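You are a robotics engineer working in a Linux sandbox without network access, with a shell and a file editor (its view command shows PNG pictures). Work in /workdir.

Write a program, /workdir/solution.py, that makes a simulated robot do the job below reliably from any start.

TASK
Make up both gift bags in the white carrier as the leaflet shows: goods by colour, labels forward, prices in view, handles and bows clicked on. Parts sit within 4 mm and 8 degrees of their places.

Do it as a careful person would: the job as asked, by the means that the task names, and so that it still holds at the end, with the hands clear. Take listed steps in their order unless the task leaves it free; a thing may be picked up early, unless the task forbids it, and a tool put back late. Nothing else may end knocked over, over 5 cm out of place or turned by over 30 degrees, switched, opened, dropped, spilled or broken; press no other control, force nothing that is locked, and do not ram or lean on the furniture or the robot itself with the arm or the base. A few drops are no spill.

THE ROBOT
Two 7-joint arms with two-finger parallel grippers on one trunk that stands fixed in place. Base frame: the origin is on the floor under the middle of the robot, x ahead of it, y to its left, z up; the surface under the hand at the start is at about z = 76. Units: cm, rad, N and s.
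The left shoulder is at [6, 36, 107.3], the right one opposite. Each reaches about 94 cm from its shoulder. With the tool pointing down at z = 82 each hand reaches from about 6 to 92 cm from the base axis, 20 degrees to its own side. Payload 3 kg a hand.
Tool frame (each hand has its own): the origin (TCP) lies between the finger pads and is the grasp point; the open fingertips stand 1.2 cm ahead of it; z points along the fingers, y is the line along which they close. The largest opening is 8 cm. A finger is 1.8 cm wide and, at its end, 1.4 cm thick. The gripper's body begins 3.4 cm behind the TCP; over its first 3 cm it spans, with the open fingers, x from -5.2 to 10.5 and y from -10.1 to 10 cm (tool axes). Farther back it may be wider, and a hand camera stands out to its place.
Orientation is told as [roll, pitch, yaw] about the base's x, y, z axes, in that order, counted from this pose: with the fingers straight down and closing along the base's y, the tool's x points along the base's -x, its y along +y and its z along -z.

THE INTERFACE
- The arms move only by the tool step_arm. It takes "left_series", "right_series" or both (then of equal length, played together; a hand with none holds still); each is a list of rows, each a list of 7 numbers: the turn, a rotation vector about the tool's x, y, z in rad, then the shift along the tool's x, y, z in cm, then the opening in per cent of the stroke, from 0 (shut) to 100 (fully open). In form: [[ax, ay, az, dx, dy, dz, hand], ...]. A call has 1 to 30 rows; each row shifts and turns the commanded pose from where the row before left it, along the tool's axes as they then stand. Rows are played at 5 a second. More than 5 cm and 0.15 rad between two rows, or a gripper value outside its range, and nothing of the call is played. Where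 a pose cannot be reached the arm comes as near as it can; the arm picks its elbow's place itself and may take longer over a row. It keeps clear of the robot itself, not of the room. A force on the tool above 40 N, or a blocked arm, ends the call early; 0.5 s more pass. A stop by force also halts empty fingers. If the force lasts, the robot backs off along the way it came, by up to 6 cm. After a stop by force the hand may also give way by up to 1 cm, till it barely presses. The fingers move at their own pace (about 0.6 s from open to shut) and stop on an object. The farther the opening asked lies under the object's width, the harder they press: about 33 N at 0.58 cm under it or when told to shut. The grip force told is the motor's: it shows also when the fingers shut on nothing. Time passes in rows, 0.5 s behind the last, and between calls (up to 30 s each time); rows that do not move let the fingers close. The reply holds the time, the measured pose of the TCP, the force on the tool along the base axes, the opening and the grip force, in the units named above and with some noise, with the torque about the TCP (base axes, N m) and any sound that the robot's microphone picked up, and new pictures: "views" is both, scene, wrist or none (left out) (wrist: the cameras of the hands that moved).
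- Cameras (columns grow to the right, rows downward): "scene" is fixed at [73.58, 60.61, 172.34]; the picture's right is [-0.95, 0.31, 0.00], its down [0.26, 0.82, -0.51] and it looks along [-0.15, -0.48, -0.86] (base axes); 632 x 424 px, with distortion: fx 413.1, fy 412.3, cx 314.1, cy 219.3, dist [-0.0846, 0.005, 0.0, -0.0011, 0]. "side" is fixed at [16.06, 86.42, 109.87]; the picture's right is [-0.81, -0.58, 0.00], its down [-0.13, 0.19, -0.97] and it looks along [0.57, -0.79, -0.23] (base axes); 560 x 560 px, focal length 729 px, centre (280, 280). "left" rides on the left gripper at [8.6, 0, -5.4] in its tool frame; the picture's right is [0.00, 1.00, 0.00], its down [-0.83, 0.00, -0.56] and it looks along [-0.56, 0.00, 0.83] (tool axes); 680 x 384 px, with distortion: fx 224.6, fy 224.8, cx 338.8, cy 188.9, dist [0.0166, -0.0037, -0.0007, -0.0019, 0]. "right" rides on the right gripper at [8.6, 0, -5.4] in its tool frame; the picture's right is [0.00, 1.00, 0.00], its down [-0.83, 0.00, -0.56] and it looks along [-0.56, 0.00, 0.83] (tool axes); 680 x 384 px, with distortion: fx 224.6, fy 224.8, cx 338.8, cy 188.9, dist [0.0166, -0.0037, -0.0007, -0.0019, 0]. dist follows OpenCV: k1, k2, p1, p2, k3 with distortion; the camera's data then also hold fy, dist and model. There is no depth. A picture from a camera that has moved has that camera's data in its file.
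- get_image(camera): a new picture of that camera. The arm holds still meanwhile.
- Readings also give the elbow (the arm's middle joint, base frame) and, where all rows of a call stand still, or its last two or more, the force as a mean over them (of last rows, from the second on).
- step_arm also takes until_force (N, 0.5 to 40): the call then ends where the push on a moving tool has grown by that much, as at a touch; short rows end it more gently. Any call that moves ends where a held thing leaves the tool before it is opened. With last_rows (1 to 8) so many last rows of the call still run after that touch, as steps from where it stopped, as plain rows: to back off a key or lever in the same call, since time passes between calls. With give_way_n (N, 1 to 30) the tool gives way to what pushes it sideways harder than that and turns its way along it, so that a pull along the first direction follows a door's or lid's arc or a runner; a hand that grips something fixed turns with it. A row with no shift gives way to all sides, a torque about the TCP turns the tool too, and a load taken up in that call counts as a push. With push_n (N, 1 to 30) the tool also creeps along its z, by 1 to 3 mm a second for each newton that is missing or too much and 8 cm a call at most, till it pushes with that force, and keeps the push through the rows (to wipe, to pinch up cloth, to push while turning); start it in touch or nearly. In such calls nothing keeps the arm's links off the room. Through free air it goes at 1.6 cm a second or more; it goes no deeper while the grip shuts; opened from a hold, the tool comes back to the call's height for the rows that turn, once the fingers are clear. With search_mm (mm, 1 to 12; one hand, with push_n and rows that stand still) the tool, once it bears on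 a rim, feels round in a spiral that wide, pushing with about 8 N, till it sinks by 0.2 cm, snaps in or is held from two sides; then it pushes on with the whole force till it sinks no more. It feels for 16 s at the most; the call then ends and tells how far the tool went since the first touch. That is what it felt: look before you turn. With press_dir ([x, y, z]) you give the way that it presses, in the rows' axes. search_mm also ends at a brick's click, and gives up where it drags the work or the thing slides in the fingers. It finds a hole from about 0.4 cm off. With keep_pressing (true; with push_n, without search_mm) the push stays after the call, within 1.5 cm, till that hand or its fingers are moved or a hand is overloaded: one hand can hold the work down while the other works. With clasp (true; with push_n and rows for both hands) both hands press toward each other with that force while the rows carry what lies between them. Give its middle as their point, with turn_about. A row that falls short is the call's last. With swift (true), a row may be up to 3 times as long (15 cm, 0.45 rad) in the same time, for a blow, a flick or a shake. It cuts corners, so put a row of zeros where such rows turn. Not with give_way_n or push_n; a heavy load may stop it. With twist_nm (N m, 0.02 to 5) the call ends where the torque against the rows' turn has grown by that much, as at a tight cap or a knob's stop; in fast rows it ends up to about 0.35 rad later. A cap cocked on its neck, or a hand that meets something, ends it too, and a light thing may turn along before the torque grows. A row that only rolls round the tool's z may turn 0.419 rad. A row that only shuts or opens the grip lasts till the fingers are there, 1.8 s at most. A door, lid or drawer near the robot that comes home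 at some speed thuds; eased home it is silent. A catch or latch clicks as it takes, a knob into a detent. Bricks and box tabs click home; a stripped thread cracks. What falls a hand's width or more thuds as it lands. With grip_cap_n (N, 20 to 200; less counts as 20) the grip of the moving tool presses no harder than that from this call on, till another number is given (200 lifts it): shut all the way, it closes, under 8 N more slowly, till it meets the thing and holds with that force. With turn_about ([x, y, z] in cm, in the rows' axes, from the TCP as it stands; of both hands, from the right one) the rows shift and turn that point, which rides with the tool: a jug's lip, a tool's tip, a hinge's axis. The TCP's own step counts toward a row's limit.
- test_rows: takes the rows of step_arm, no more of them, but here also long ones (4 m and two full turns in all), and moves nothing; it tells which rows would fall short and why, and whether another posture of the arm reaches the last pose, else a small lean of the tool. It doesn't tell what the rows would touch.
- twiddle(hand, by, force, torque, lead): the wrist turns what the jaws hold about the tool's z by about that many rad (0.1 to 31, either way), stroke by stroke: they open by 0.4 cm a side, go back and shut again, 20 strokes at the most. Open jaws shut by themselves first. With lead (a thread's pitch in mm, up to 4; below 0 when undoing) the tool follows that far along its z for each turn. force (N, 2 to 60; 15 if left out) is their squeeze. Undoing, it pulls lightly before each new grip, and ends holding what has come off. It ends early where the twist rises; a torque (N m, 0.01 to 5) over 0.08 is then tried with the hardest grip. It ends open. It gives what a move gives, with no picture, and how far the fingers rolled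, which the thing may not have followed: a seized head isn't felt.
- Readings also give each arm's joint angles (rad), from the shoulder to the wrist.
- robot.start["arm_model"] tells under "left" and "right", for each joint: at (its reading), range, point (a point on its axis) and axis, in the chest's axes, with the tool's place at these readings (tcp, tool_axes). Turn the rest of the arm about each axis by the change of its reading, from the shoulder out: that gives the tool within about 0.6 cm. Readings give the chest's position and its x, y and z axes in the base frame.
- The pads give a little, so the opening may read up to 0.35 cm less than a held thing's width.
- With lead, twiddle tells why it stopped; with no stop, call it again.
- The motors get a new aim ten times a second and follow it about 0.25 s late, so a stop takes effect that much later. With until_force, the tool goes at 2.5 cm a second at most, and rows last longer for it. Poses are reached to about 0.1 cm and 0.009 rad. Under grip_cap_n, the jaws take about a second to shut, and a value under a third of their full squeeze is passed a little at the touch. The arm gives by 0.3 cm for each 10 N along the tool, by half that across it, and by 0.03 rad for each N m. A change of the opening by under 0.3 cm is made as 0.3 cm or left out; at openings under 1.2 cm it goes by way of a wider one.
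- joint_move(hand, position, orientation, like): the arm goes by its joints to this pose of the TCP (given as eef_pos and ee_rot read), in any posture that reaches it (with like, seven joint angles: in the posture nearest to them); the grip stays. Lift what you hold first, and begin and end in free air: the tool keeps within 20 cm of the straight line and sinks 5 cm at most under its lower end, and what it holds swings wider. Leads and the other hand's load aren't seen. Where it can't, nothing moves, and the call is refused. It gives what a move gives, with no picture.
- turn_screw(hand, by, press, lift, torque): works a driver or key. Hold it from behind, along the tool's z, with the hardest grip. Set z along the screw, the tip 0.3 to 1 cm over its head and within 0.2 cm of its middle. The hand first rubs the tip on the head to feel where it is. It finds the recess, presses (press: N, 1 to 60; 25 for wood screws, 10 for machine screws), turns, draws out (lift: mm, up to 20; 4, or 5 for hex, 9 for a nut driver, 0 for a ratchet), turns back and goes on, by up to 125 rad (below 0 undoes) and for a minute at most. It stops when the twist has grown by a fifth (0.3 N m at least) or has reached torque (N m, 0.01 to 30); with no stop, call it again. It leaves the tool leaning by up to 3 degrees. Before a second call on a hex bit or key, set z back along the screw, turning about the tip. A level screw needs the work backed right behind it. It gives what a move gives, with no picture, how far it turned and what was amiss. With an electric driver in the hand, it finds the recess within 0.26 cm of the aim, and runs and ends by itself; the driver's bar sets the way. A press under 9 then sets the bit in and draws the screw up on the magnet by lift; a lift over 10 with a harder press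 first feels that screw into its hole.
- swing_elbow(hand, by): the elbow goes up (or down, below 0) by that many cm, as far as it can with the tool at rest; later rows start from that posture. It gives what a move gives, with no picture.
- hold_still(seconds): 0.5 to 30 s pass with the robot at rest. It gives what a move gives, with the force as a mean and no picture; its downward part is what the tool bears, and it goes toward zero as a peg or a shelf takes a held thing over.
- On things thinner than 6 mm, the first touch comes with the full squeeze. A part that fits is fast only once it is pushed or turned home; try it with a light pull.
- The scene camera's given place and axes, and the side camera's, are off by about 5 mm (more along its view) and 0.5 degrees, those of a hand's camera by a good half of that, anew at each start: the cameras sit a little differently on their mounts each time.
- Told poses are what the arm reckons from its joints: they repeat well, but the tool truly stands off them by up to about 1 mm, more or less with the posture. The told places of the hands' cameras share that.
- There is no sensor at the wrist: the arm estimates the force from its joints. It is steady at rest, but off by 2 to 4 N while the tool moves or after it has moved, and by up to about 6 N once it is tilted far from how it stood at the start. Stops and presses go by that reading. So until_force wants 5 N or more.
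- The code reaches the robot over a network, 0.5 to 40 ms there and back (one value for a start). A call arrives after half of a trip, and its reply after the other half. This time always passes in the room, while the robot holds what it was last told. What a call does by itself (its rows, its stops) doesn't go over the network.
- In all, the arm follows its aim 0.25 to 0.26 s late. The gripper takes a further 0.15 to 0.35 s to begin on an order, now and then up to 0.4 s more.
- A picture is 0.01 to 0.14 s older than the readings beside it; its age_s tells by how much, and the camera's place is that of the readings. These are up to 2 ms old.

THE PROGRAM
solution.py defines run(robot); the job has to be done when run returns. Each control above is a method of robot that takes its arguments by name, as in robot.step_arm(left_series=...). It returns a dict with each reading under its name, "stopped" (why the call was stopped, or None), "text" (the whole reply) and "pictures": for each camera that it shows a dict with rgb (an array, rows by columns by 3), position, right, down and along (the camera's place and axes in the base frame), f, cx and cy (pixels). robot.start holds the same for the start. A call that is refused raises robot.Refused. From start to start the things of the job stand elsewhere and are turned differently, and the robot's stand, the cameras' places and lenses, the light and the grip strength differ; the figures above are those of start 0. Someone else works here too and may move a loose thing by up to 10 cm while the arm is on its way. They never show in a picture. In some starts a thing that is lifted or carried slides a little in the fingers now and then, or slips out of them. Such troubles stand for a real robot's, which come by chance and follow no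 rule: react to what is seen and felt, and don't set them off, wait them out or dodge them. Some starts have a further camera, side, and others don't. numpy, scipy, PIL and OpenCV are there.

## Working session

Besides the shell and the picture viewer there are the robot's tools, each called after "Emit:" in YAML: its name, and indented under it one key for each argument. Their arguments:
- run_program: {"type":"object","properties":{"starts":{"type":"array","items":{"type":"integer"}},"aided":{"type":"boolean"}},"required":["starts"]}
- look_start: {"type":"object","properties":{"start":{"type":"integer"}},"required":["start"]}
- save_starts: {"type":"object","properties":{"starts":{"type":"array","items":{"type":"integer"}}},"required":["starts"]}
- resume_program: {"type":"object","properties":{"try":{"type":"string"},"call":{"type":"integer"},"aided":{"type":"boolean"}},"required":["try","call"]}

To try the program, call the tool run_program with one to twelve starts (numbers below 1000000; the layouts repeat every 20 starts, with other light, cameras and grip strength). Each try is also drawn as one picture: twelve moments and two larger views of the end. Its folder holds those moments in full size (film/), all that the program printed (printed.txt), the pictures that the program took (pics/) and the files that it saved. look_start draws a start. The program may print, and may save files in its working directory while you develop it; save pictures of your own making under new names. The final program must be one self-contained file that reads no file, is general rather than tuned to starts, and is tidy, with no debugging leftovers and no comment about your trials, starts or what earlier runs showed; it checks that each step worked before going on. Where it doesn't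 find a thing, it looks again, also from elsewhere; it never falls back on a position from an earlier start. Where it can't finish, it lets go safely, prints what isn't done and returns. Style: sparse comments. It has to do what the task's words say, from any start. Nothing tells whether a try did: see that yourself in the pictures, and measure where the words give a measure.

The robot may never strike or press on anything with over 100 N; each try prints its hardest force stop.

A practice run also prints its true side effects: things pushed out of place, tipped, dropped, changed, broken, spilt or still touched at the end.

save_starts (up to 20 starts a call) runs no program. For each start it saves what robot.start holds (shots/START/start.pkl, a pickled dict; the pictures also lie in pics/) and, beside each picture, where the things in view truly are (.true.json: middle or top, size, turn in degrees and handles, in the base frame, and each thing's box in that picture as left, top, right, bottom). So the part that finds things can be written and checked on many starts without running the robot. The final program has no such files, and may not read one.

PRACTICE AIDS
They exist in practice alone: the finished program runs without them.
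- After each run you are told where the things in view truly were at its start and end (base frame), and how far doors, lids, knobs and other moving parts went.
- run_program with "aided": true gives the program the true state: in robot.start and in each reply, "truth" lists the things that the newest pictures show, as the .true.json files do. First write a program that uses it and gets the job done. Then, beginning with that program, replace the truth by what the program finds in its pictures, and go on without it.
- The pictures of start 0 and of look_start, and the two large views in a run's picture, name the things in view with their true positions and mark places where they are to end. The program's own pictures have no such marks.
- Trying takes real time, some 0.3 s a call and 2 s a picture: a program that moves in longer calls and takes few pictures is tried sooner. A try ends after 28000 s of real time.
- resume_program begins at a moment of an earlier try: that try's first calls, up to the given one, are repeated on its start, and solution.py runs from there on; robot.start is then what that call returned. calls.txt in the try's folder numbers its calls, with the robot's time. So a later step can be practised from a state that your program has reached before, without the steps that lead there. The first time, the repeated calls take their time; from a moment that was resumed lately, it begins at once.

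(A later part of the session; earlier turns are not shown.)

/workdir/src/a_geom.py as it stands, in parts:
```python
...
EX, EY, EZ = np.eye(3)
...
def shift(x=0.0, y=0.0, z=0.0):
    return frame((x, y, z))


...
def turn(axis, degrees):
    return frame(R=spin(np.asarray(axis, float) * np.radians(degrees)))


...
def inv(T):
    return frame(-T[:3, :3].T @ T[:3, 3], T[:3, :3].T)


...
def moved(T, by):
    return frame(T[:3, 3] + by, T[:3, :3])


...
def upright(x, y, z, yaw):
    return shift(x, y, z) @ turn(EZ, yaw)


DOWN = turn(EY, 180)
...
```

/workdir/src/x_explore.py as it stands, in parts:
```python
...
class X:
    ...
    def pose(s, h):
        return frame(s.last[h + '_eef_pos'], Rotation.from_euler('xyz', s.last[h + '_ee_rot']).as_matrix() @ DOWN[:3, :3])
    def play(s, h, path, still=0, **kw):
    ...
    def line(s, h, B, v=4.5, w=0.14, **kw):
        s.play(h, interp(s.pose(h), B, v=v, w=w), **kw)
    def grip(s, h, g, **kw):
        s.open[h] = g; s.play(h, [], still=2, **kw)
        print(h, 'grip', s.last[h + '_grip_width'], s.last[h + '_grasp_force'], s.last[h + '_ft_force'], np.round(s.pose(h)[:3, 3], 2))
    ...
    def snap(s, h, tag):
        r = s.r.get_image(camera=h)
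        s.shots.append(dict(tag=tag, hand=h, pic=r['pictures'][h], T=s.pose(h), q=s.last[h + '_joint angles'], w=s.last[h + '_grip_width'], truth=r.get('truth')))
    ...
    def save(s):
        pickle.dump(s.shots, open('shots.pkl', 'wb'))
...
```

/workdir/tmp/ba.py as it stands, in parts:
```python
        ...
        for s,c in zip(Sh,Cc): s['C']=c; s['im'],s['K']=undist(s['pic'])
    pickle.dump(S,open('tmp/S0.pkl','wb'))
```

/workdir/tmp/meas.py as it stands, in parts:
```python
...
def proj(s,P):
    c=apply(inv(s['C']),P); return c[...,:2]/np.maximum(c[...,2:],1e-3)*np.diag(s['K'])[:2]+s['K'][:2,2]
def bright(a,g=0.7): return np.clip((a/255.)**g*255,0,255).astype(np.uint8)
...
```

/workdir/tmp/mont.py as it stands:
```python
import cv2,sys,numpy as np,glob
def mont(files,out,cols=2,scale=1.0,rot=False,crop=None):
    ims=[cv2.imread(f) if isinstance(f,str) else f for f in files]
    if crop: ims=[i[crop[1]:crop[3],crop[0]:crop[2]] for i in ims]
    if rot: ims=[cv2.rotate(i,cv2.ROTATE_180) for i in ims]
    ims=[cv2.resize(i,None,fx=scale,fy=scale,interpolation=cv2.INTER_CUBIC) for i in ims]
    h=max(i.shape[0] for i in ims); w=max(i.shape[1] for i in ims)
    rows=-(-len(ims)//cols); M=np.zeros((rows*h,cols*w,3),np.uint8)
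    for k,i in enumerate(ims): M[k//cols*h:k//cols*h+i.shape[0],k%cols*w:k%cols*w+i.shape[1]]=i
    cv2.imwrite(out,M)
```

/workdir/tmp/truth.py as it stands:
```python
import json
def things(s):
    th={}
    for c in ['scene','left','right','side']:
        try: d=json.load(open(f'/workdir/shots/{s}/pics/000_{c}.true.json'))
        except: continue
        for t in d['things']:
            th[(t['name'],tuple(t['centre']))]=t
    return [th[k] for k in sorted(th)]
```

View /workdir/tmp/a.png

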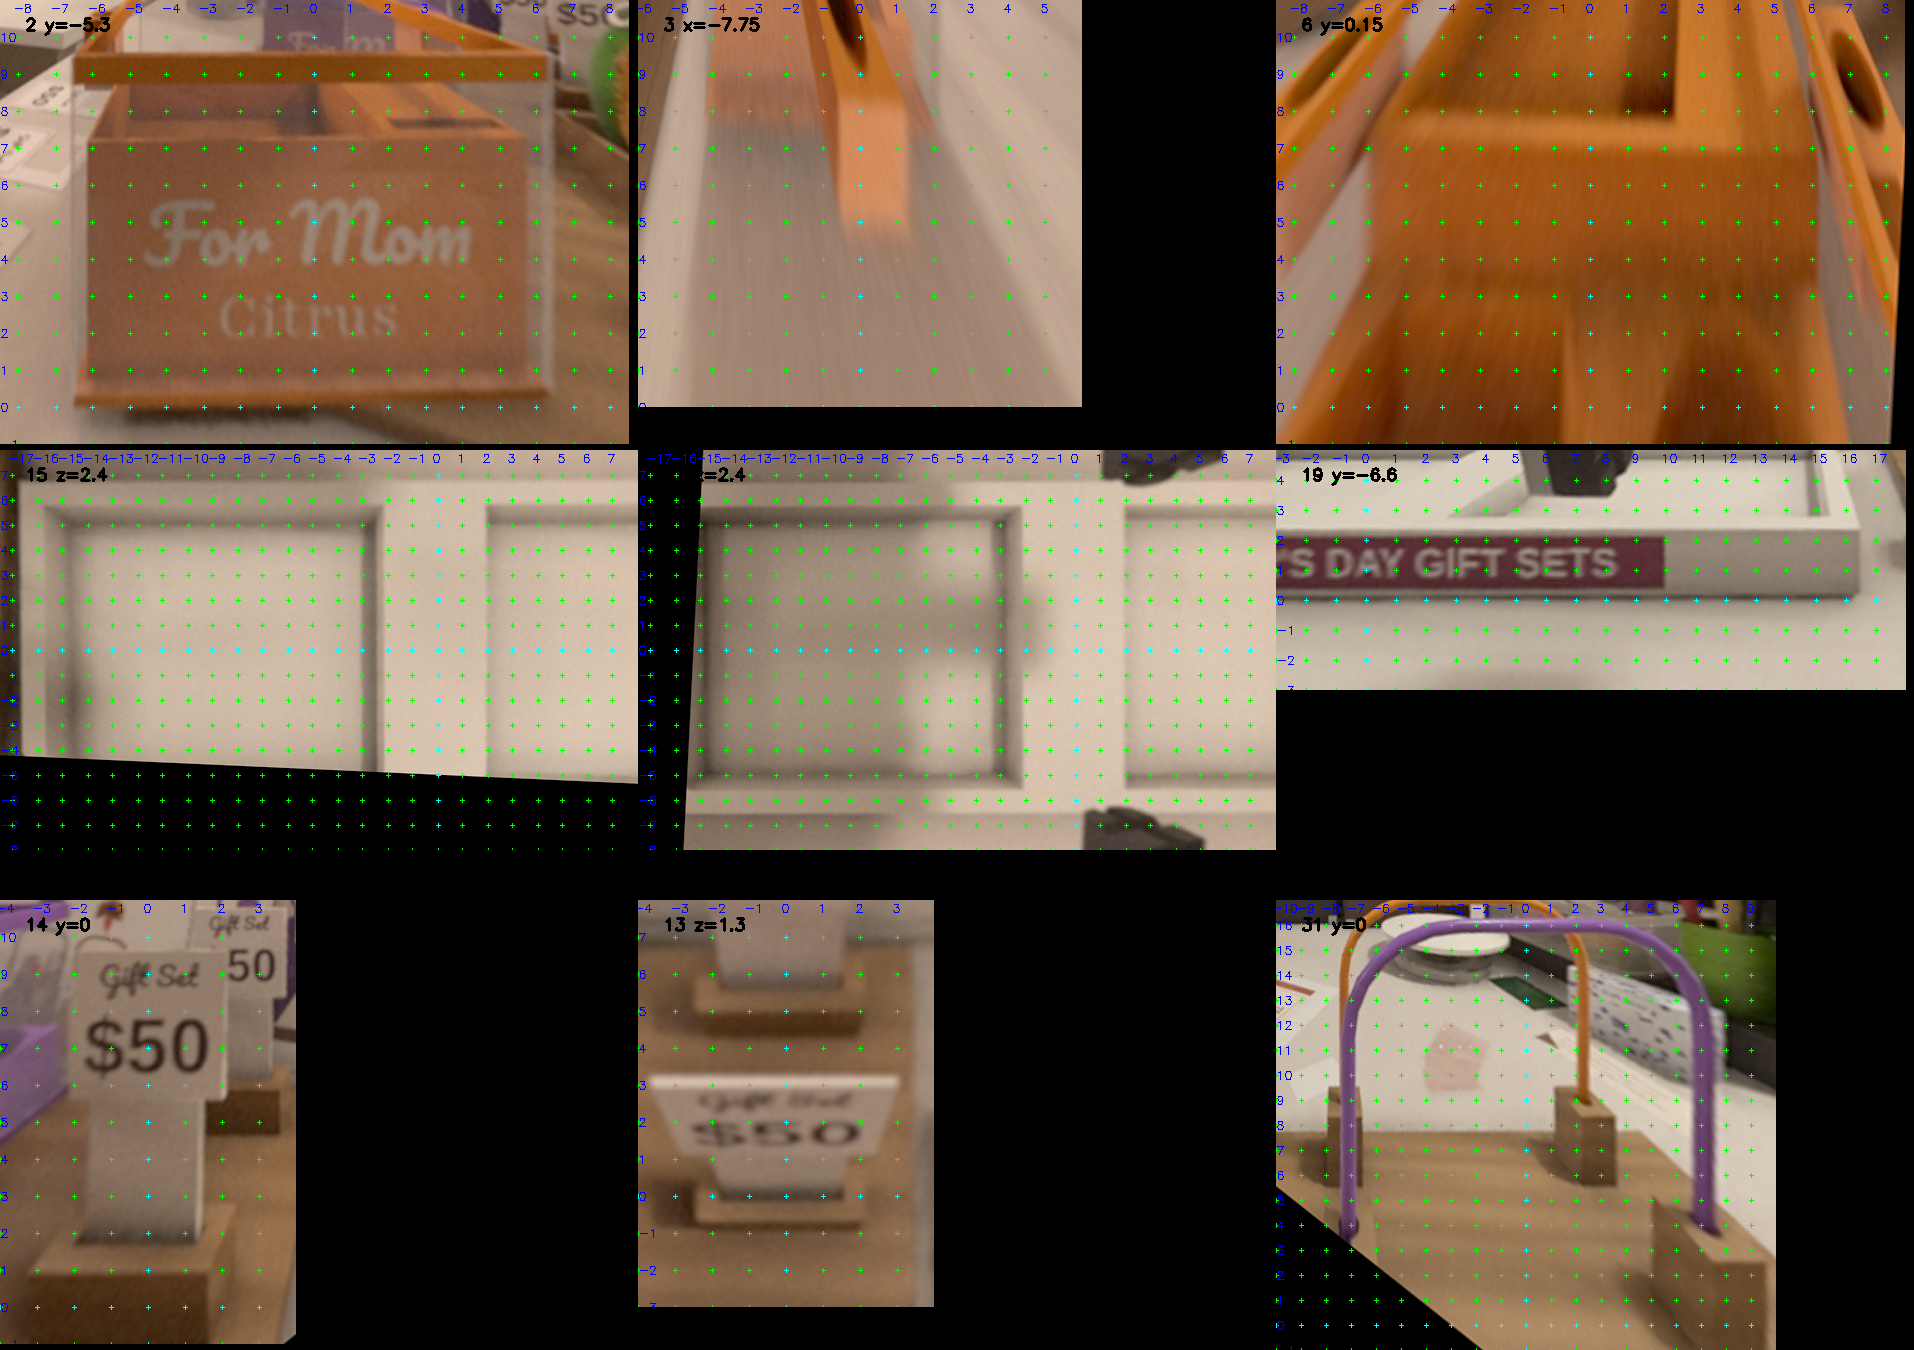

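View /workdir/tmp/b.png

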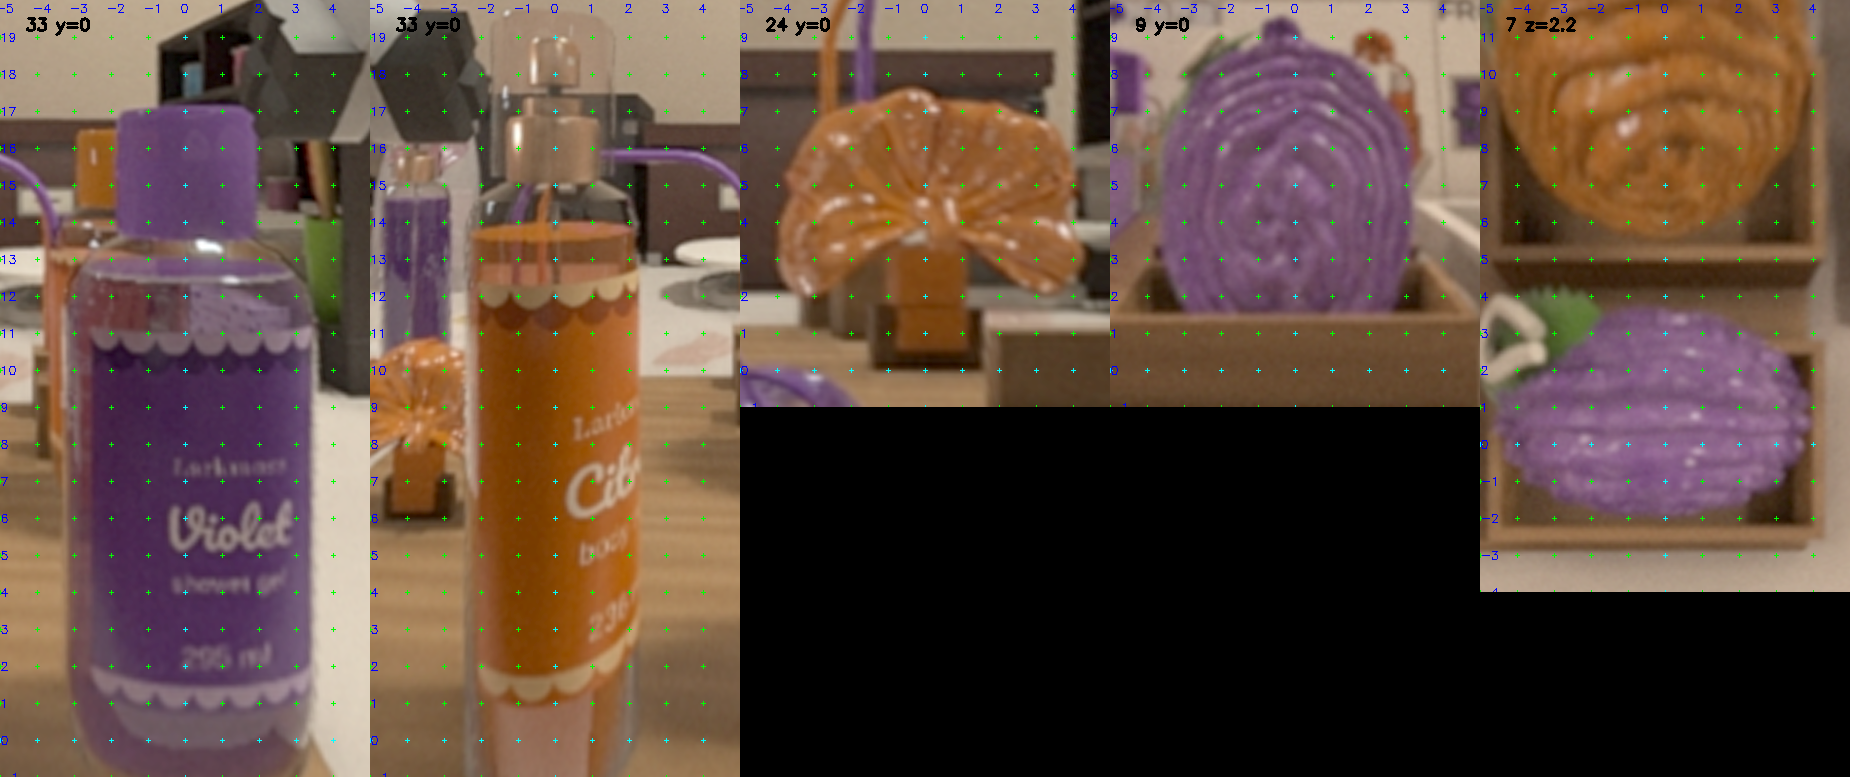

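```bash
cd /workdir
python3 - <<'E'
import sys
sys.path.insert(0,'/workdir/tmp')
from truth import things
open('/workdir/src/e3.py','w').write('TRUTH='+repr(things(0))+'''
def tool(x, y, z, yaw=0, pitch=0): return upright(x, y, z, yaw) @ turn(EY, -pitch) @ DOWN
def rel(x, h, by, **kw): x.line(h, moved(x.pose(h), by), **kw)
def hold(x, h, t=1):
    x.last = x.r.hold_still(seconds=t); print('hold', x.last[h + '_eef_pos'], x.last[h + '_ee_rot'], x.last[h + '_ft_force'], x.last[h + '_moment'], x.last[h + '_grip_width'])
def run(robot):
    x = X(robot); h = 'left'
    x.line('right', tool(55, -40, 112))
    x.line(h, tool(61.1, 22.7, 95))
    for i in range(3):
        hold(x, h, 0.5); print(np.round(robot.get_image(camera=h)['pictures'][h]['position'], 3))
    for i in range(3): x.play(h, [], still=1); print(x.last[h + '_eef_pos'], x.last[h + '_ee_rot'])
    print(x.last['text'])
    for z in (9.5, 8.5, 7.5, 6.3):
        x.line(h, tool(61.1, 22.7, 76.8 + z), still=1); x.grip(h, 0, grip_cap_n=20); hold(x, h); x.snap(h, 'poufw%g' % z); x.grip(h, 100)
    x.line(h, tool(61.1, 22.7, 95)); x.open[h] = 70; x.line(h, tool(61.1, 22.7, 95, -90))
    for z in (9.5, 8.5, 7.5, 6.3):
        x.line(h, tool(61.1, 22.7, 76.8 + z, -90), still=1); x.grip(h, 0); hold(x, h); x.snap(h, 'pouff%g' % z); x.grip(h, 70)
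    x.line(h, tool(61.1, 22.7, 97, -90)); x.open[h] = 30
    x.line(h, tool(79.2, 31.3, 95, 0, 15), grip_cap_n=200); x.line(h, tool(79.2, 31.3, 85.2, 0, 15), v=2, still=1); hold(x, h); x.snap(h, 'tote0')
    x.grip(h, 0); hold(x, h); x.snap(h, 'tote1'); x.line(h, tool(77, 31.3, 97, 0, 15), v=2); hold(x, h); x.snap(h, 'tote2')
    Cr = upright(72.5, -0.7, 76, -87); Tt = Cr @ shift(-8.8, 0, 0.4); G = inv(upright(77.4, 37.7, 76.8, -90)) @ tool(79.2, 31.3, 85.2, 0, 15)
    x.line(h, moved(Tt @ G, [0, 0, 12])); x.line(h, moved(Tt @ G, [0, 0, 3]), still=2); x.snap(h, 'tote3')
    x.line(h, moved(Tt @ G, [0, 0, -0.6]), v=0.4, until_force=7); hold(x, h); x.snap(h, 'tote4'); x.grip(h, 30); rel(x, h, [0, 0, 12])
    x.open[h] = 75; x.line(h, tool(75.7, 22, 95, 0, 10)); x.line(h, tool(75.8, 22, 85, 0, 10), v=2, still=1); x.snap(h, 'flag0'); x.grip(h, 0, grip_cap_n=20); hold(x, h); x.snap(h, 'flag1')
    rel(x, h, [0, 0, 13], v=1.5); hold(x, h); x.snap(h, 'flag2')
    G = inv(upright(75.7, 22, 76.8, -90) @ shift(0, -.2, 0) @ turn(EX, -3)) @ tool(75.8, 22, 85, 0, 10)
    F = Tt @ shift(4.4, -4.3, 7.5)
    x.line(h, moved(F @ G, [0, 0, 6])); x.line(h, F @ G, still=2); x.snap(h, 'flag3')
    x.line(h, moved(F @ G, [0, 0, -5.5]), v=0.4, until_force=6); hold(x, h); x.snap(h, 'flag4'); x.grip(h, 70); rel(x, h, [0, 0, 12]); x.snap(h, 'flag5')
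    x.line(h, tool(55, 40, 105))
    h = 'right'
    x.line(h, tool(70, -22, 104, 90)); x.line(h, tool(70, -25.3, 100, 90)); x.open[h] = 70
    for z in (7.7, 6.7, 5.7, 4.7):
        x.line(h, tool(70, -25.3, 76.8 + z, 90) @ turn(EY, 0), still=1, v=2); x.grip(h, 0, grip_cap_n=20); hold(x, h); x.snap(h, 'bow%g' % z)
        if z > 5: x.grip(h, 70)
    for i in range(4): rel(x, h, [0, 0, .5]); print(x.last['text'].split('chest')[-1][-100:])
    rel(x, h, [0, 0, 20]); hold(x, h); x.snap(h, 'bowup')
    x.save()
''')
E
cat src/a_geom.py src/x_explore.py src/e3.py > solution.py
```

```text
(no output)
```

Emit:
run_program:
  starts: [0]
  aided: true

```text
start 0: the program ran to its end; ended at 152 s after 119 calls; force stops 0; side effects: citrus bow is still touched; picture: runs/005_start0/film.png
truly, at the start (base frame, cm): white bag carrier middle [72.5, -0.7, 77.2], turned -87.0 degrees; purple gift tote middle [77.4, 37.7, 81.5], turned -90.0 degrees; violet shower gel middle [61.8, -42.9, 85.3], turned -90.0 degrees; violet body mist middle [86.1, -17.3, 85.7], turned 94.0 degrees; purple rose pouf middle [61.1, 22.7, 81.4], turned -90.0 degrees; price flag middle [75.7, 22.0, 81.5], turned -90.0 degrees; orange gift tote middle [62.9, 43.7, 81.5], turned -76.0 degrees; citrus shower gel middle [74.1, -43.1, 85.3], turned -137.0 degrees; citrus body mist middle [59.8, -33.9, 86.5], turned -38.0 degrees; orange rose pouf middle [68.7, 22.7, 81.4], turned -90.0 degrees; price flag middle [81.2, 22.0, 81.5], turned -90.0 degrees; purple tote handle middle [79.8, -33.5, 85.0], turned -90.0 degrees; purple clip bow middle [56.9, -16.1, 77.3], turned -105.0 degrees; orange tote handle middle [85.3, -33.5, 85.0], turned -90.0 degrees; orange clip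 bow middle [70.0, -25.3, 80.9], turned -90.0 degrees; bag board middle [70.5, 31.5, 77.5], turned -90.0 degrees
truly, at the end (base frame, cm): white bag carrier middle [72.5, -0.7, 77.2], turned -87.0 degrees; purple gift tote middle [71.6, 8.0, 82.5], turned -87.0 degrees; violet shower gel middle [61.9, -42.9, 85.3], turned -90.0 degrees; violet body mist middle [86.1, -17.3, 85.7], turned 94.0 degrees; purple rose pouf middle [59.9, 22.7, 79.8], turned -168.0 degrees; price flag middle [74.0, 21.6, 81.5], turned -94.0 degrees; orange gift tote middle [62.5, 44.0, 81.5], turned -79.0 degrees; citrus shower gel middle [74.2, -43.2, 85.3], turned -138.0 degrees; citrus body mist middle [60.0, -33.8, 86.5], turned -39.0 degrees; orange rose pouf middle [68.2, 21.8, 80.7], turned -106.0 degrees; price flag middle [79.5, 21.2, 81.5], turned -94.0 degrees; purple tote handle middle [80.2, -33.6, 85.0], turned -90.0 degrees; purple clip bow middle [56.9, -16.1, 77.3], turned -105.0 degrees; orange tote handle middle [85.5, -33.6, 85.0], turned -90.0 degrees; orange clip bow middle [70.1, -25.4, 102.9], turned -90.0 degrees; bottle board middle [73.0, -33.6, 78.4], turned -90.0 degrees
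54.91  39.82 104.94] err 0.21 0.60 F [0.3, -0.7, 1.0] w 5.65 q [ 0.15 -0.15 -0.22  2.3  -0.04  0.99 -0.04]
right [ 69.99 -21.99 103.93] err 0.07 0.16 F [-0.1, 1.7, 0.5] w 7.99 q [ 0.15  0.35  0.07  1.68 -0.03  1.12 -1.34]
right [ 70.04 -25.35 100.01] err 0.06 0.25 F [-0.5, 2.0, 0.7] w 7.99 q [ 0.11  0.37  0.06  1.75 -0.02  1.02 -1.39]
right [ 69.97 -25.38  84.5 ] err 0.09 0.54 F [0.0, 1.4, 0.4] w 5.6 q [ 0.12  0.6   0.05  1.83 -0.06  0.72 -1.36]
right grip 2.93 21.3 [-1.2, 1.0, 3.8] [ 69.9  -25.35  84.67]
hold [69.9, -25.34, 84.68] [0.005, 0.005, 1.578] [-2.0, 1.4, 5.2] [-0.05, 0.39, 0.01] 2.92
right grip 5.62 0.0 [1.2, 1.2, 0.4] [ 69.88 -25.34  84.69]
right [ 70.09 -25.4   83.35] err 0.20 0.67 F [0.4, 2.2, 0.6] w 5.62 q [ 0.11  0.62  0.06  1.83 -0.06  0.68 -1.37]
right grip 3.28 20.3 [-0.2, 1.5, 0.7] [ 70.1  -25.4   83.36]
hold [70.1, -25.4, 83.36] [-0.012, 0.0, 1.56] [-0.2, 1.6, 0.6] [-0.2, 0.07, -0.06] 3.28
right grip 5.58 0.0 [-0.3, 1.5, 0.5] [ 70.1  -25.4   83.36]
right [ 70.   -25.25  82.45] err 0.07 0.18 F [-0.2, 1.6, -0.7] w 5.58 q [ 0.11  0.64  0.06  1.82 -0.06  0.69 -1.37]
right grip 3.33 20.2 [-0.4, 1.4, -1.0] [ 70.01 -25.25  82.46]
hold [70.01, -25.25, 82.46] [-0.002, 0.001, 1.572] [-0.4, 1.4, -1.0] [-0.18, 0.03, -0.03] 3.33
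right grip 5.63 0.0 [-0.3, 1.4, -0.9] [ 70.01 -25.25  82.46]
right [ 69.97 -25.33  81.55] err 0.07 0.29 F [-1.3, -0.5, 0.9] w 5.63 q [ 0.11  0.66  0.06  1.82 -0.06  0.68 -1.37]
right grip 3.08 20.5 [-0.9, -0.2, 1.1] [ 69.95 -25.27  81.55]
hold [69.95, -25.28, 81.54] [0.004, 0.0, 1.571] [-0.7, -0.4, 0.9] [-0.14, 0.01, -0.06] 3.08
right [ 69.99 -25.28  81.99] err 0.06 0.00 F [-1.4, 0.4, 0.6] w 3.08 q [ 0.11  0.65  0.06  1.82 -0.06  0.68 -1.37]
 axes: [[1.0, 0.0, 0.0], [0.0, 1.0, 0.0], [0.0, 0.0, 1.0]]
right [ 69.96 -25.28  82.49] err 0.03 0.00 F [-1.7, 0.8, 0.3] w 3.08 q [ 0.11  0.64  0.06  1.82 -0.06  0.69 -1.37]
 axes: [[1.0, 0.0, 0.0], [0.0, 1.0, 0.0], [0.0, 0.0, 1.0]]
right [ 69.94 -25.3   82.99] err 0.03 0.00 F [-0.5, 2.1, 1.2] w 3.08 q [ 0.11  0.63  0.06  1.82 -0.06  0.7  -1.37]
 axes: [[1.0, 0.0, 0.0001], [0.0, 1.0, 0.0], [-0.0001, 0.0, 1.0]]
right [ 69.99 -25.31  83.54] err 0.07 0.00 F [0.0, 1.1, -0.4] w 3.08 q [ 0.1   0.62  0.06  1.82 -0.06  0.71 -1.37]
 axes: [[1.0, 0.0, 0.0], [0.0, 1.0, 0.0], [0.0, 0.0, 1.0]]
right [ 69.98 -25.38 103.57] err 0.08 0.06 F [-1.4, 1.1, -0.9] w 3.08 q [ 0.08  0.34  0.09  1.71 -0.03  1.1  -1.39]
hold [69.99, -25.37, 103.53] [0.004, 0.0, 1.571] [-2.2, 0.7, 0.3] [-0.21, -0.09, -0.13] 3.08
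```

```bash
cd /workdir; cut -c1-125 runs/005_start0/printed.txt | sed 's/ q .*//' | head -120
```

```text
right [ 54.95 -39.99 111.97] err 0.06 0.21 F [-1.2, 1.5, -0.3] w 7.99
left [61.01 22.72 95.09] err 0.13 0.11 F [0.0, -0.6, 0.5] w 7.99
hold [61.11, 22.71, 94.99] [0.0, 0.0, 0.0] [1.2, -0.1, -1.3] [-0.21, 0.0, -0.02] 7.99
[ 52.54  22.79 100.44]
hold [61.11, 22.71, 94.99] [0.0, 0.0, 0.0] [1.2, -0.1, -1.2] [-0.21, 0.01, -0.02] 7.99
[ 52.55  22.79 100.45]
hold [61.11, 22.71, 94.99] [0.0, 0.0, 0.0] [1.2, 0.0, -1.2] [-0.22, 0.0, -0.02] 7.99
[ 52.54  22.79 100.45]
[61.11, 22.71, 94.99] [0.0, 0.0, 0.0]
[61.11, 22.71, 94.99] [0.0, 0.0, 0.0]
[61.11, 22.71, 94.99] [0.0, 0.0, 0.0]
time: 8.1
left_eef_pos: [61.11, 22.71, 94.99]
left_ee_rot: [0.0, 0.0, 0.0]
left_ft_force: [1.2, -0.1, -1.3]
left_mean force: [1.2, -0.08, -1.28]
left_moment: [-0.22, 0.0, -0.02]
left_grip_width: 7.99
left_grasp_force: 0.0
left_joint angles: [0.143, 0.208, 0.096, 2.135, -0.028, 0.799, 0.257]
left_elbow: [20.29, 33.11, 136.48]
right_eef_pos: [54.95, -39.97, 111.99]
right_ee_rot: [0.0, 0.0, 0.0]
right_ft_force: [0.6, 1.1, -0.1]
right_mean force: [0.64, 1.05, -0.1]
right_moment: [-0.2, 0.23, -0.03]
right_grip_width: 7.99
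right_grasp_force: 0.1
right_joint angles: [0.023, -0.204, -0.096, 2.169, -0.021, 1.175, -0.065]
right_elbow: [7.7, -36.8, 139.91]
left joints allow a turn about the tool's z of: [4.014, -1.92]
chest position: [-0.01, 0.0, 107.3]
chest axes: [[1.0, 0.0, 0.0], [0.0, 1.0, 0.0], [0.0, 0.0, 1.0]]
left [61.05 22.74 86.33] err 0.07 0.00 F [0.2, 0.2, 0.5] w 7.99
left grip 0.0 2.1 [1.9, 0.0, 10.5] [61.25 22.66 86.96]
hold [61.25, 22.66, 86.96] [0.0, -0.01, 0.002] [1.9, 0.0, 10.6] [-0.03, -0.03, 0.06] 0.0
left grip 7.94 0.1 [0.4, -1.6, -0.1] [61.22 22.67 86.92]
left [60.95 22.71 84.64] err 0.68 0.54 F [1.5, -0.6, 0.1] w 7.94
left grip 0.0 25.8 [1.5, -0.6, 0.1] [60.95 22.71 84.65]
hold [60.95, 22.71, 84.65] [-0.002, 0.009, 0.002] [1.6, -0.6, 0.1] [-0.1, 0.2, 0.11] 0.0
left grip 7.99 0.0 [1.6, -0.6, 0.1] [60.95 22.71 84.65]
left [61.03 22.69 84.35] err 0.09 0.49 F [0.1, -1.0, -0.9] w 7.99
left grip 0.0 0.0 [0.1, -1.1, -0.8] [61.03 22.7  84.35]
hold [61.03, 22.7, 84.35] [-0.005, 0.0, -0.007] [0.1, -1.1, -0.9] [0.0, 0.07, 0.08] 0.0
left grip 7.97 0.1 [0.1, -1.1, -0.8] [61.03 22.7  84.35]
left [61.11 22.76 83.1 ] err 0.06 0.24 F [1.6, -2.1, 0.1] w 7.97
STOP stopped in row 1 (left hand): the held thing left the tool; the commanded pose is now the measured one
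left grip 3.49 0.5 [0.1, -1.8, 1.7] [61.15 22.65 83.47]
hold [61.21, 22.71, 83.41] [0.002, -0.004, 0.004] [2.0, -1.1, 0.5] [0.02, 0.27, 0.01] 0.0
left grip 7.97 0.2 [2.8, -1.1, -0.1] [61.2  22.72 83.4 ]
left [61.04 22.69 94.93] err 0.09 0.37 F [0.9, -1.7, -0.9] w 7.97
left [61.04 22.7  95.07] err 0.09 0.38 F [0.9, -1.4, -0.1] w 5.56
left [61.15 22.69 86.3 ] err 0.05 0.34 F [1.2, -0.9, 1.4] w 5.56
left grip 0.0 0.0 [1.1, -1.0, 1.4] [61.13 22.69 86.29]
hold [61.13, 22.69, 86.29] [0.002, -0.002, -1.566] [1.1, -1.0, 1.4] [0.06, 0.13, 0.01] 0.0
left grip 5.62 0.0 [1.2, -1.0, 1.3] [61.13 22.69 86.29]
left [61.2  22.68 85.51] err 0.23 0.50 F [0.6, -1.6, 3.7] w 5.6
left grip 0.0 7.0 [3.9, -1.1, 4.9] [61.21 22.68 85.49]
hold [61.21, 22.68, 85.49] [0.007, 0.0, -1.569] [3.7, -1.0, 4.7] [-0.07, -0.02, 0.1] 0.0
left grip 5.62 0.1 [2.0, -0.5, 0.9] [61.18 22.68 85.5 ]
left [61.05 22.66 84.12] err 0.19 0.12 F [2.0, 0.3, -0.2] w 5.62
left grip 0.0 10.7 [0.7, 0.6, 2.6] [61.06 22.69 84.21]
hold [61.07, 22.69, 84.21] [-0.005, 0.004, -1.569] [0.8, 0.6, 2.6] [-0.16, 0.0, 0.09] 0.0
left grip 5.63 0.0 [0.5, -2.2, -1.4] [61.06 22.7  84.16]
left [61.05 22.7  83.06] err 0.06 0.28 F [0.2, -1.1, 0.9] w 5.63
left grip 3.73 18.0 [-2.0, -0.4, 3.0] [61.07 22.67 83.29]
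hold [61.08, 22.66, 83.3] [0.002, -0.005, -1.57] [-2.1, -0.6, 3.1] [-0.01, -0.09, 0.05] 3.73
left grip 5.56 0.1 [1.5, -0.1, -0.4] [61.01 22.66 83.41]
left [61.26 22.71 96.71] err 0.33 0.56 F [-0.1, -2.8, -1.0] w 5.56
left [79.15 31.3  95.02] err 0.05 0.60 F [1.6, -0.3, 0.1] w 2.36
left [79.22 31.33 85.14] err 0.07 0.49 F [0.1, -1.0, -1.5] w 2.36
hold [79.22, 31.33, 85.15] [0.007, -0.262, -0.007] [0.0, -0.9, -1.4] [-0.06, -0.01, 0.12] 2.36
left grip 0.31 33.3 [1.6, -1.1, -1.1] [79.22 31.33 85.15]
hold [79.22, 31.33, 85.15] [0.005, -0.262, -0.007] [2.2, -1.3, -0.9] [-0.06, 0.18, 0.11] 0.31
left [77.01 31.38 97.  ] err 0.08 0.42 F [2.0, -0.4, 0.8] w 0.31
hold [77.02, 31.37, 97.03] [-0.003, -0.262, -0.004] [2.4, -0.6, 1.5] [0.04, 0.33, -0.02] 0.31
left [74.29  1.73 96.73] err 0.15 0.25 F [0.5, -1.6, -0.6] w 0.31
left [74.2   1.81 87.79] err 0.04 0.38 F [2.7, 0.6, -0.9] w 0.31
STOP stopped in row 5 (left hand): the force on the tool changed by as much as was asked; the commanded pose now lies on the 
left [74.2   1.78 86.74] err 2.54 0.38 F [0.8, -0.9, 0.3] w 0.31
hold [74.2, 1.78, 86.74] [0.002, -0.262, 0.059] [0.8, -0.9, 0.5] [0.09, 0.07, 0.0] 0.31
left grip 2.39 0.0 [-1.0, -2.3, -1.4] [74.2   1.78 86.75]
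left [74.18  1.83 98.74] err 0.05 0.09 F [0.9, 0.1, -1.0] w 2.39
left [75.53 21.84 94.92] err 0.25 0.32 F [0.8, -0.9, 0.8] w 5.99
left [75.85 22.11 85.03] err 0.12 0.30 F [1.2, -0.2, 0.1] w 5.99
left grip 0.0 6.5 [1.1, -0.2, 0.1] [75.83 22.1  85.02]
hold [75.83, 22.1, 85.02] [-0.002, -0.176, 0.005] [1.2, -0.2, 0.1] [-0.06, 0.16, -0.11] 0.0
left [75.83 22.12 98.  ] err 0.03 0.00 F [0.1, -1.1, 0.2] w 0.0
hold [75.83, 22.11, 97.99] [-0.002, -0.176, 0.005] [-0.7, -1.8, 0.9] [0.05, -0.13, 0.11] 0.0
left [67.8   3.47 98.1 ] err 0.05 0.29 F [0.3, -0.1, -0.5] w 0.0
left [67.86  3.44 92.08] err 0.04 0.23 F [0.2, 0.7, 0.8] w 0.0
STOP stopped in row 10 (left hand): the force on the tool changed by as much as was asked; the commanded pose now lies on the
left [67.95  3.39 89.3 ] err 2.70 0.19 F [1.9, -1.1, 0.1] w 0.0
hold [67.86, 3.44, 89.28] [-0.002, -0.229, 0.051] [1.9, -0.7, 1.8] [-0.07, 0.2, 0.04] 0.0
left grip 5.65 0.1 [1.3, -0.9, 0.5] [67.86  3.44 89.29]
left [ 67.85   3.45 101.25] err 0.04 0.18 F [1.9, -1.7, -2.2] w 5.65
left [ 54.91  39.82 104.94] err 0.21 0.60 F [0.3, -0.7, 1.0] w 5.65
right [ 69.99 -21.99 103.93] err 0.07 0.16 F [-0.1, 1.7, 0.5] w 7.99
right [ 70.04 -25.35 100.01] err 0.06 0.25 F [-0.5, 2.0, 0.7] w 7.99
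right [ 69.97 -25.38  84.5 ] err 0.09 0.54 F [0.0, 1.4, 0.4] w 5.6
right grip 2.93 21.3 [-1.2, 1.0, 3.8] [ 69.9  -25.35  84.67]
hold [69.9, -25.34, 84.68] [0.005, 0.005, 1.578] [-2.0, 1.4, 5.2] [-0.05, 0.39, 0.01] 2.92
right grip 5.62 0.0 [1.2, 1.2, 0.4] [ 69.88 -25.34  84.69]
right [ 70.09 -25.4   83.35] err 0.20 0.67 F [0.4, 2.2, 0.6] w 5.62
right grip 3.28 20.3 [-0.2, 1.5, 0.7] [ 70.1  -25.4   83.36]
hold [70.1, -25.4, 83.36] [-0.012, 0.0, 1.56] [-0.2, 1.6, 0.6] [-0.2, 0.07, -0.06] 3.28
right grip 5.58 0.0 [-0.3, 1.5, 0.5] [ 70.1  -25.4   83.36]
right [ 70.   -25.25  82.45] err 0.07 0.18 F [-0.2, 1.6, -0.7] w 5.58
right grip 3.33 20.2 [-0.4, 1.4, -1.0] [ 70.01 -25.25  82.46]
hold [70.01, -25.25, 82.46] [-0.002, 0.001, 1.572] [-0.4, 1.4, -1.0] [-0.18, 0.03, -0.03] 3.33
right grip 5.63 0.0 [-0.3, 1.4, -0.9] [ 70.01 -25.25  82.46]
right [ 69.97 -25.33  81.55] err 0.07 0.29 F [-1.3, -0.5, 0.9] w 5.63
right grip 3.08 20.5 [-0.9, -0.2, 1.1] [ 69.95 -25.27  81.55]
hold [69.95, -25.28, 81.54] [0.004, 0.0, 1.571] [-0.7, -0.4, 0.9] [-0.14, 0.01, -0.06] 3.08
right [ 69.99 -25.28  81.99] err 0.06 0.00 F [-1.4, 0.4, 0.6] w 3.08
 axes: [[1.0, 0.0, 0.0], [0.0, 1.0, 0.0], [0.0, 0.0, 1.0]]
right [ 69.96 -25.28  82.49] err 0.03 0.00 F [-1.7, 0.8, 0.3] w 3.08
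 axes: [[1.0, 0.0, 0.0], [0.0, 1.0, 0.0], [0.0, 0.0, 1.0]]
right [ 69.94 -25.3   82.99] err 0.03 0.00 F [-0.5, 2.1, 1.2] w 3.08
 axes: [[1.0, 0.0, 0.0001], [0.0, 1.0, 0.0], [-0.0001, 0.0, 1.0]]
```

```bash
cd /workdir; grep -h STOP runs/005_start0/printed.txt | cut -c1-300; cat > tmp/show.py <<'E'
import pickle,sys,cv2,numpy as np
sys.path.insert(0,'/workdir/tmp')
from mont import *
def show(run,sel,out='tmp/a.png',cols=5,scale=0.95,crop=(140,540)):
    S=pickle.load(open(f'/workdir/runs/{run}/shots.pkl','rb')); ims=[]
    for i,s in enumerate(S):
        if not any(k in s['tag'] if isinstance(k,str) else k==i for k in sel): continue
        a=np.ascontiguousarray(s['pic']['rgb'][...,::-1])
        if s['pic']['down'][2]>-0.05: a=cv2.rotate(a,cv2.ROTATE_180)
        a=np.clip((a/255.)**0.75*255,0,255).astype(np.uint8)[:,crop[0]:crop[1]].copy()
        cv2.putText(a,f"{i} {s['tag']}",(10,18),0,0.6,(0,255,0),2); ims.append(a)
    mont(ims,out,cols,scale)
E
python3 -c "
import sys; sys.path.insert(0,'tmp')
from show import *
show('005_start0',[0,1,3,7,8,10,11,12,13,14,17,19,22,23])"
```

```text
STOP stopped in row 1 (left hand): the held thing left the tool; the commanded pose is now the measured one
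STOP stopped in row 5 (left hand): the force on the tool changed by as much as was asked; the commanded pose now lies on the row's line, as far along as the tool got
STOP stopped in row 10 (left hand): the force on the tool changed by as much as was asked; the commanded pose now lies on the row's line, as far along as the tool got
```

View /workdir/tmp/a.png

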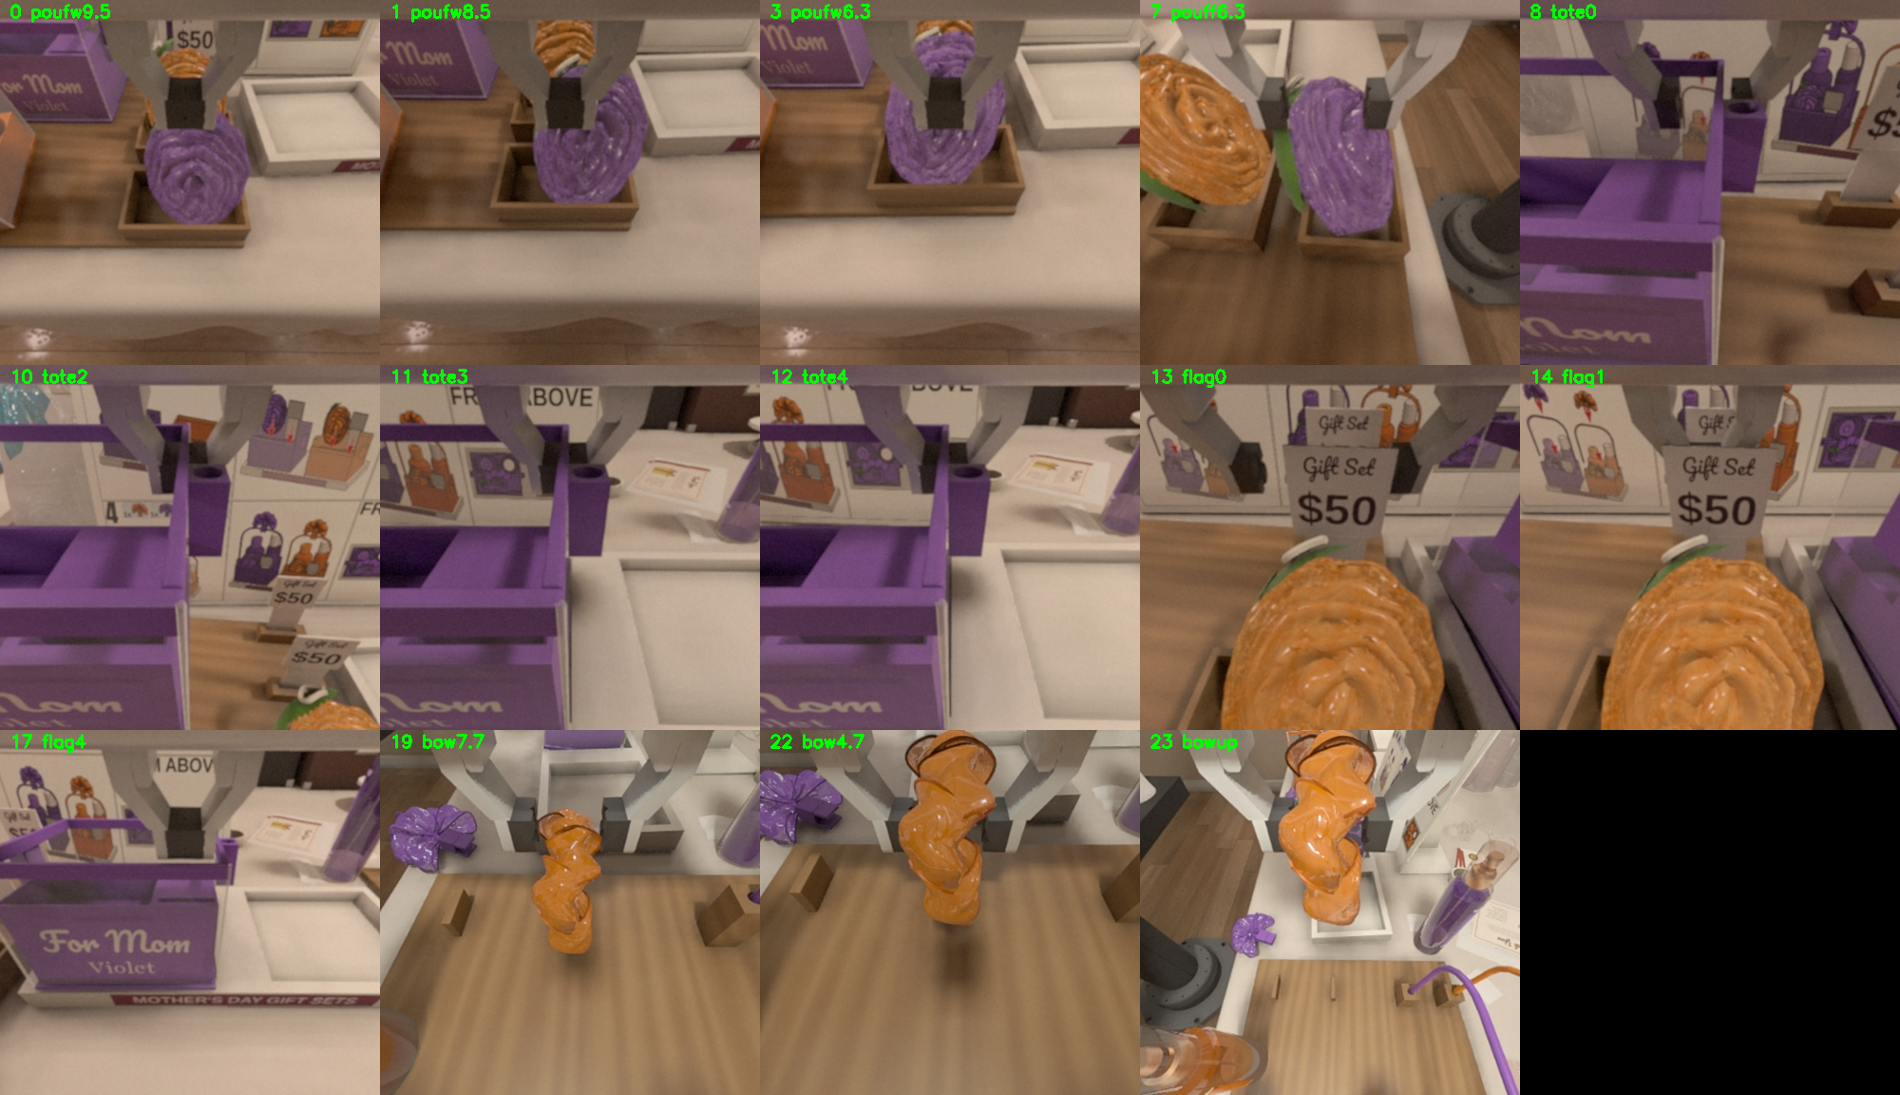

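```bash
cd /workdir
python3 - <<'E'
exec(open('tmp/meas.py').read())
S=pickle.load(open('tmp/S0.pkl','rb'))
ims=[]
for i in (18,20,21,22,23,29):
    c=proj(S[i],[59.6,-16.9,77.5]).astype(int); x0,y0=c[0]-40,c[1]-40
    a=cv2.resize(bright(S[i]['im'])[y0:y0+80,x0:x0+80,::-1],None,fx=7,fy=7,interpolation=cv2.INTER_CUBIC)
    cv2.putText(a,'%d %d %d'%(i,x0,y0),(5,20),0,0.7,(0,255,0),2); ims.append(a)
mont(ims,'tmp/a.png',3)
S3=[]
import json
E
```

```text
(no output)
```

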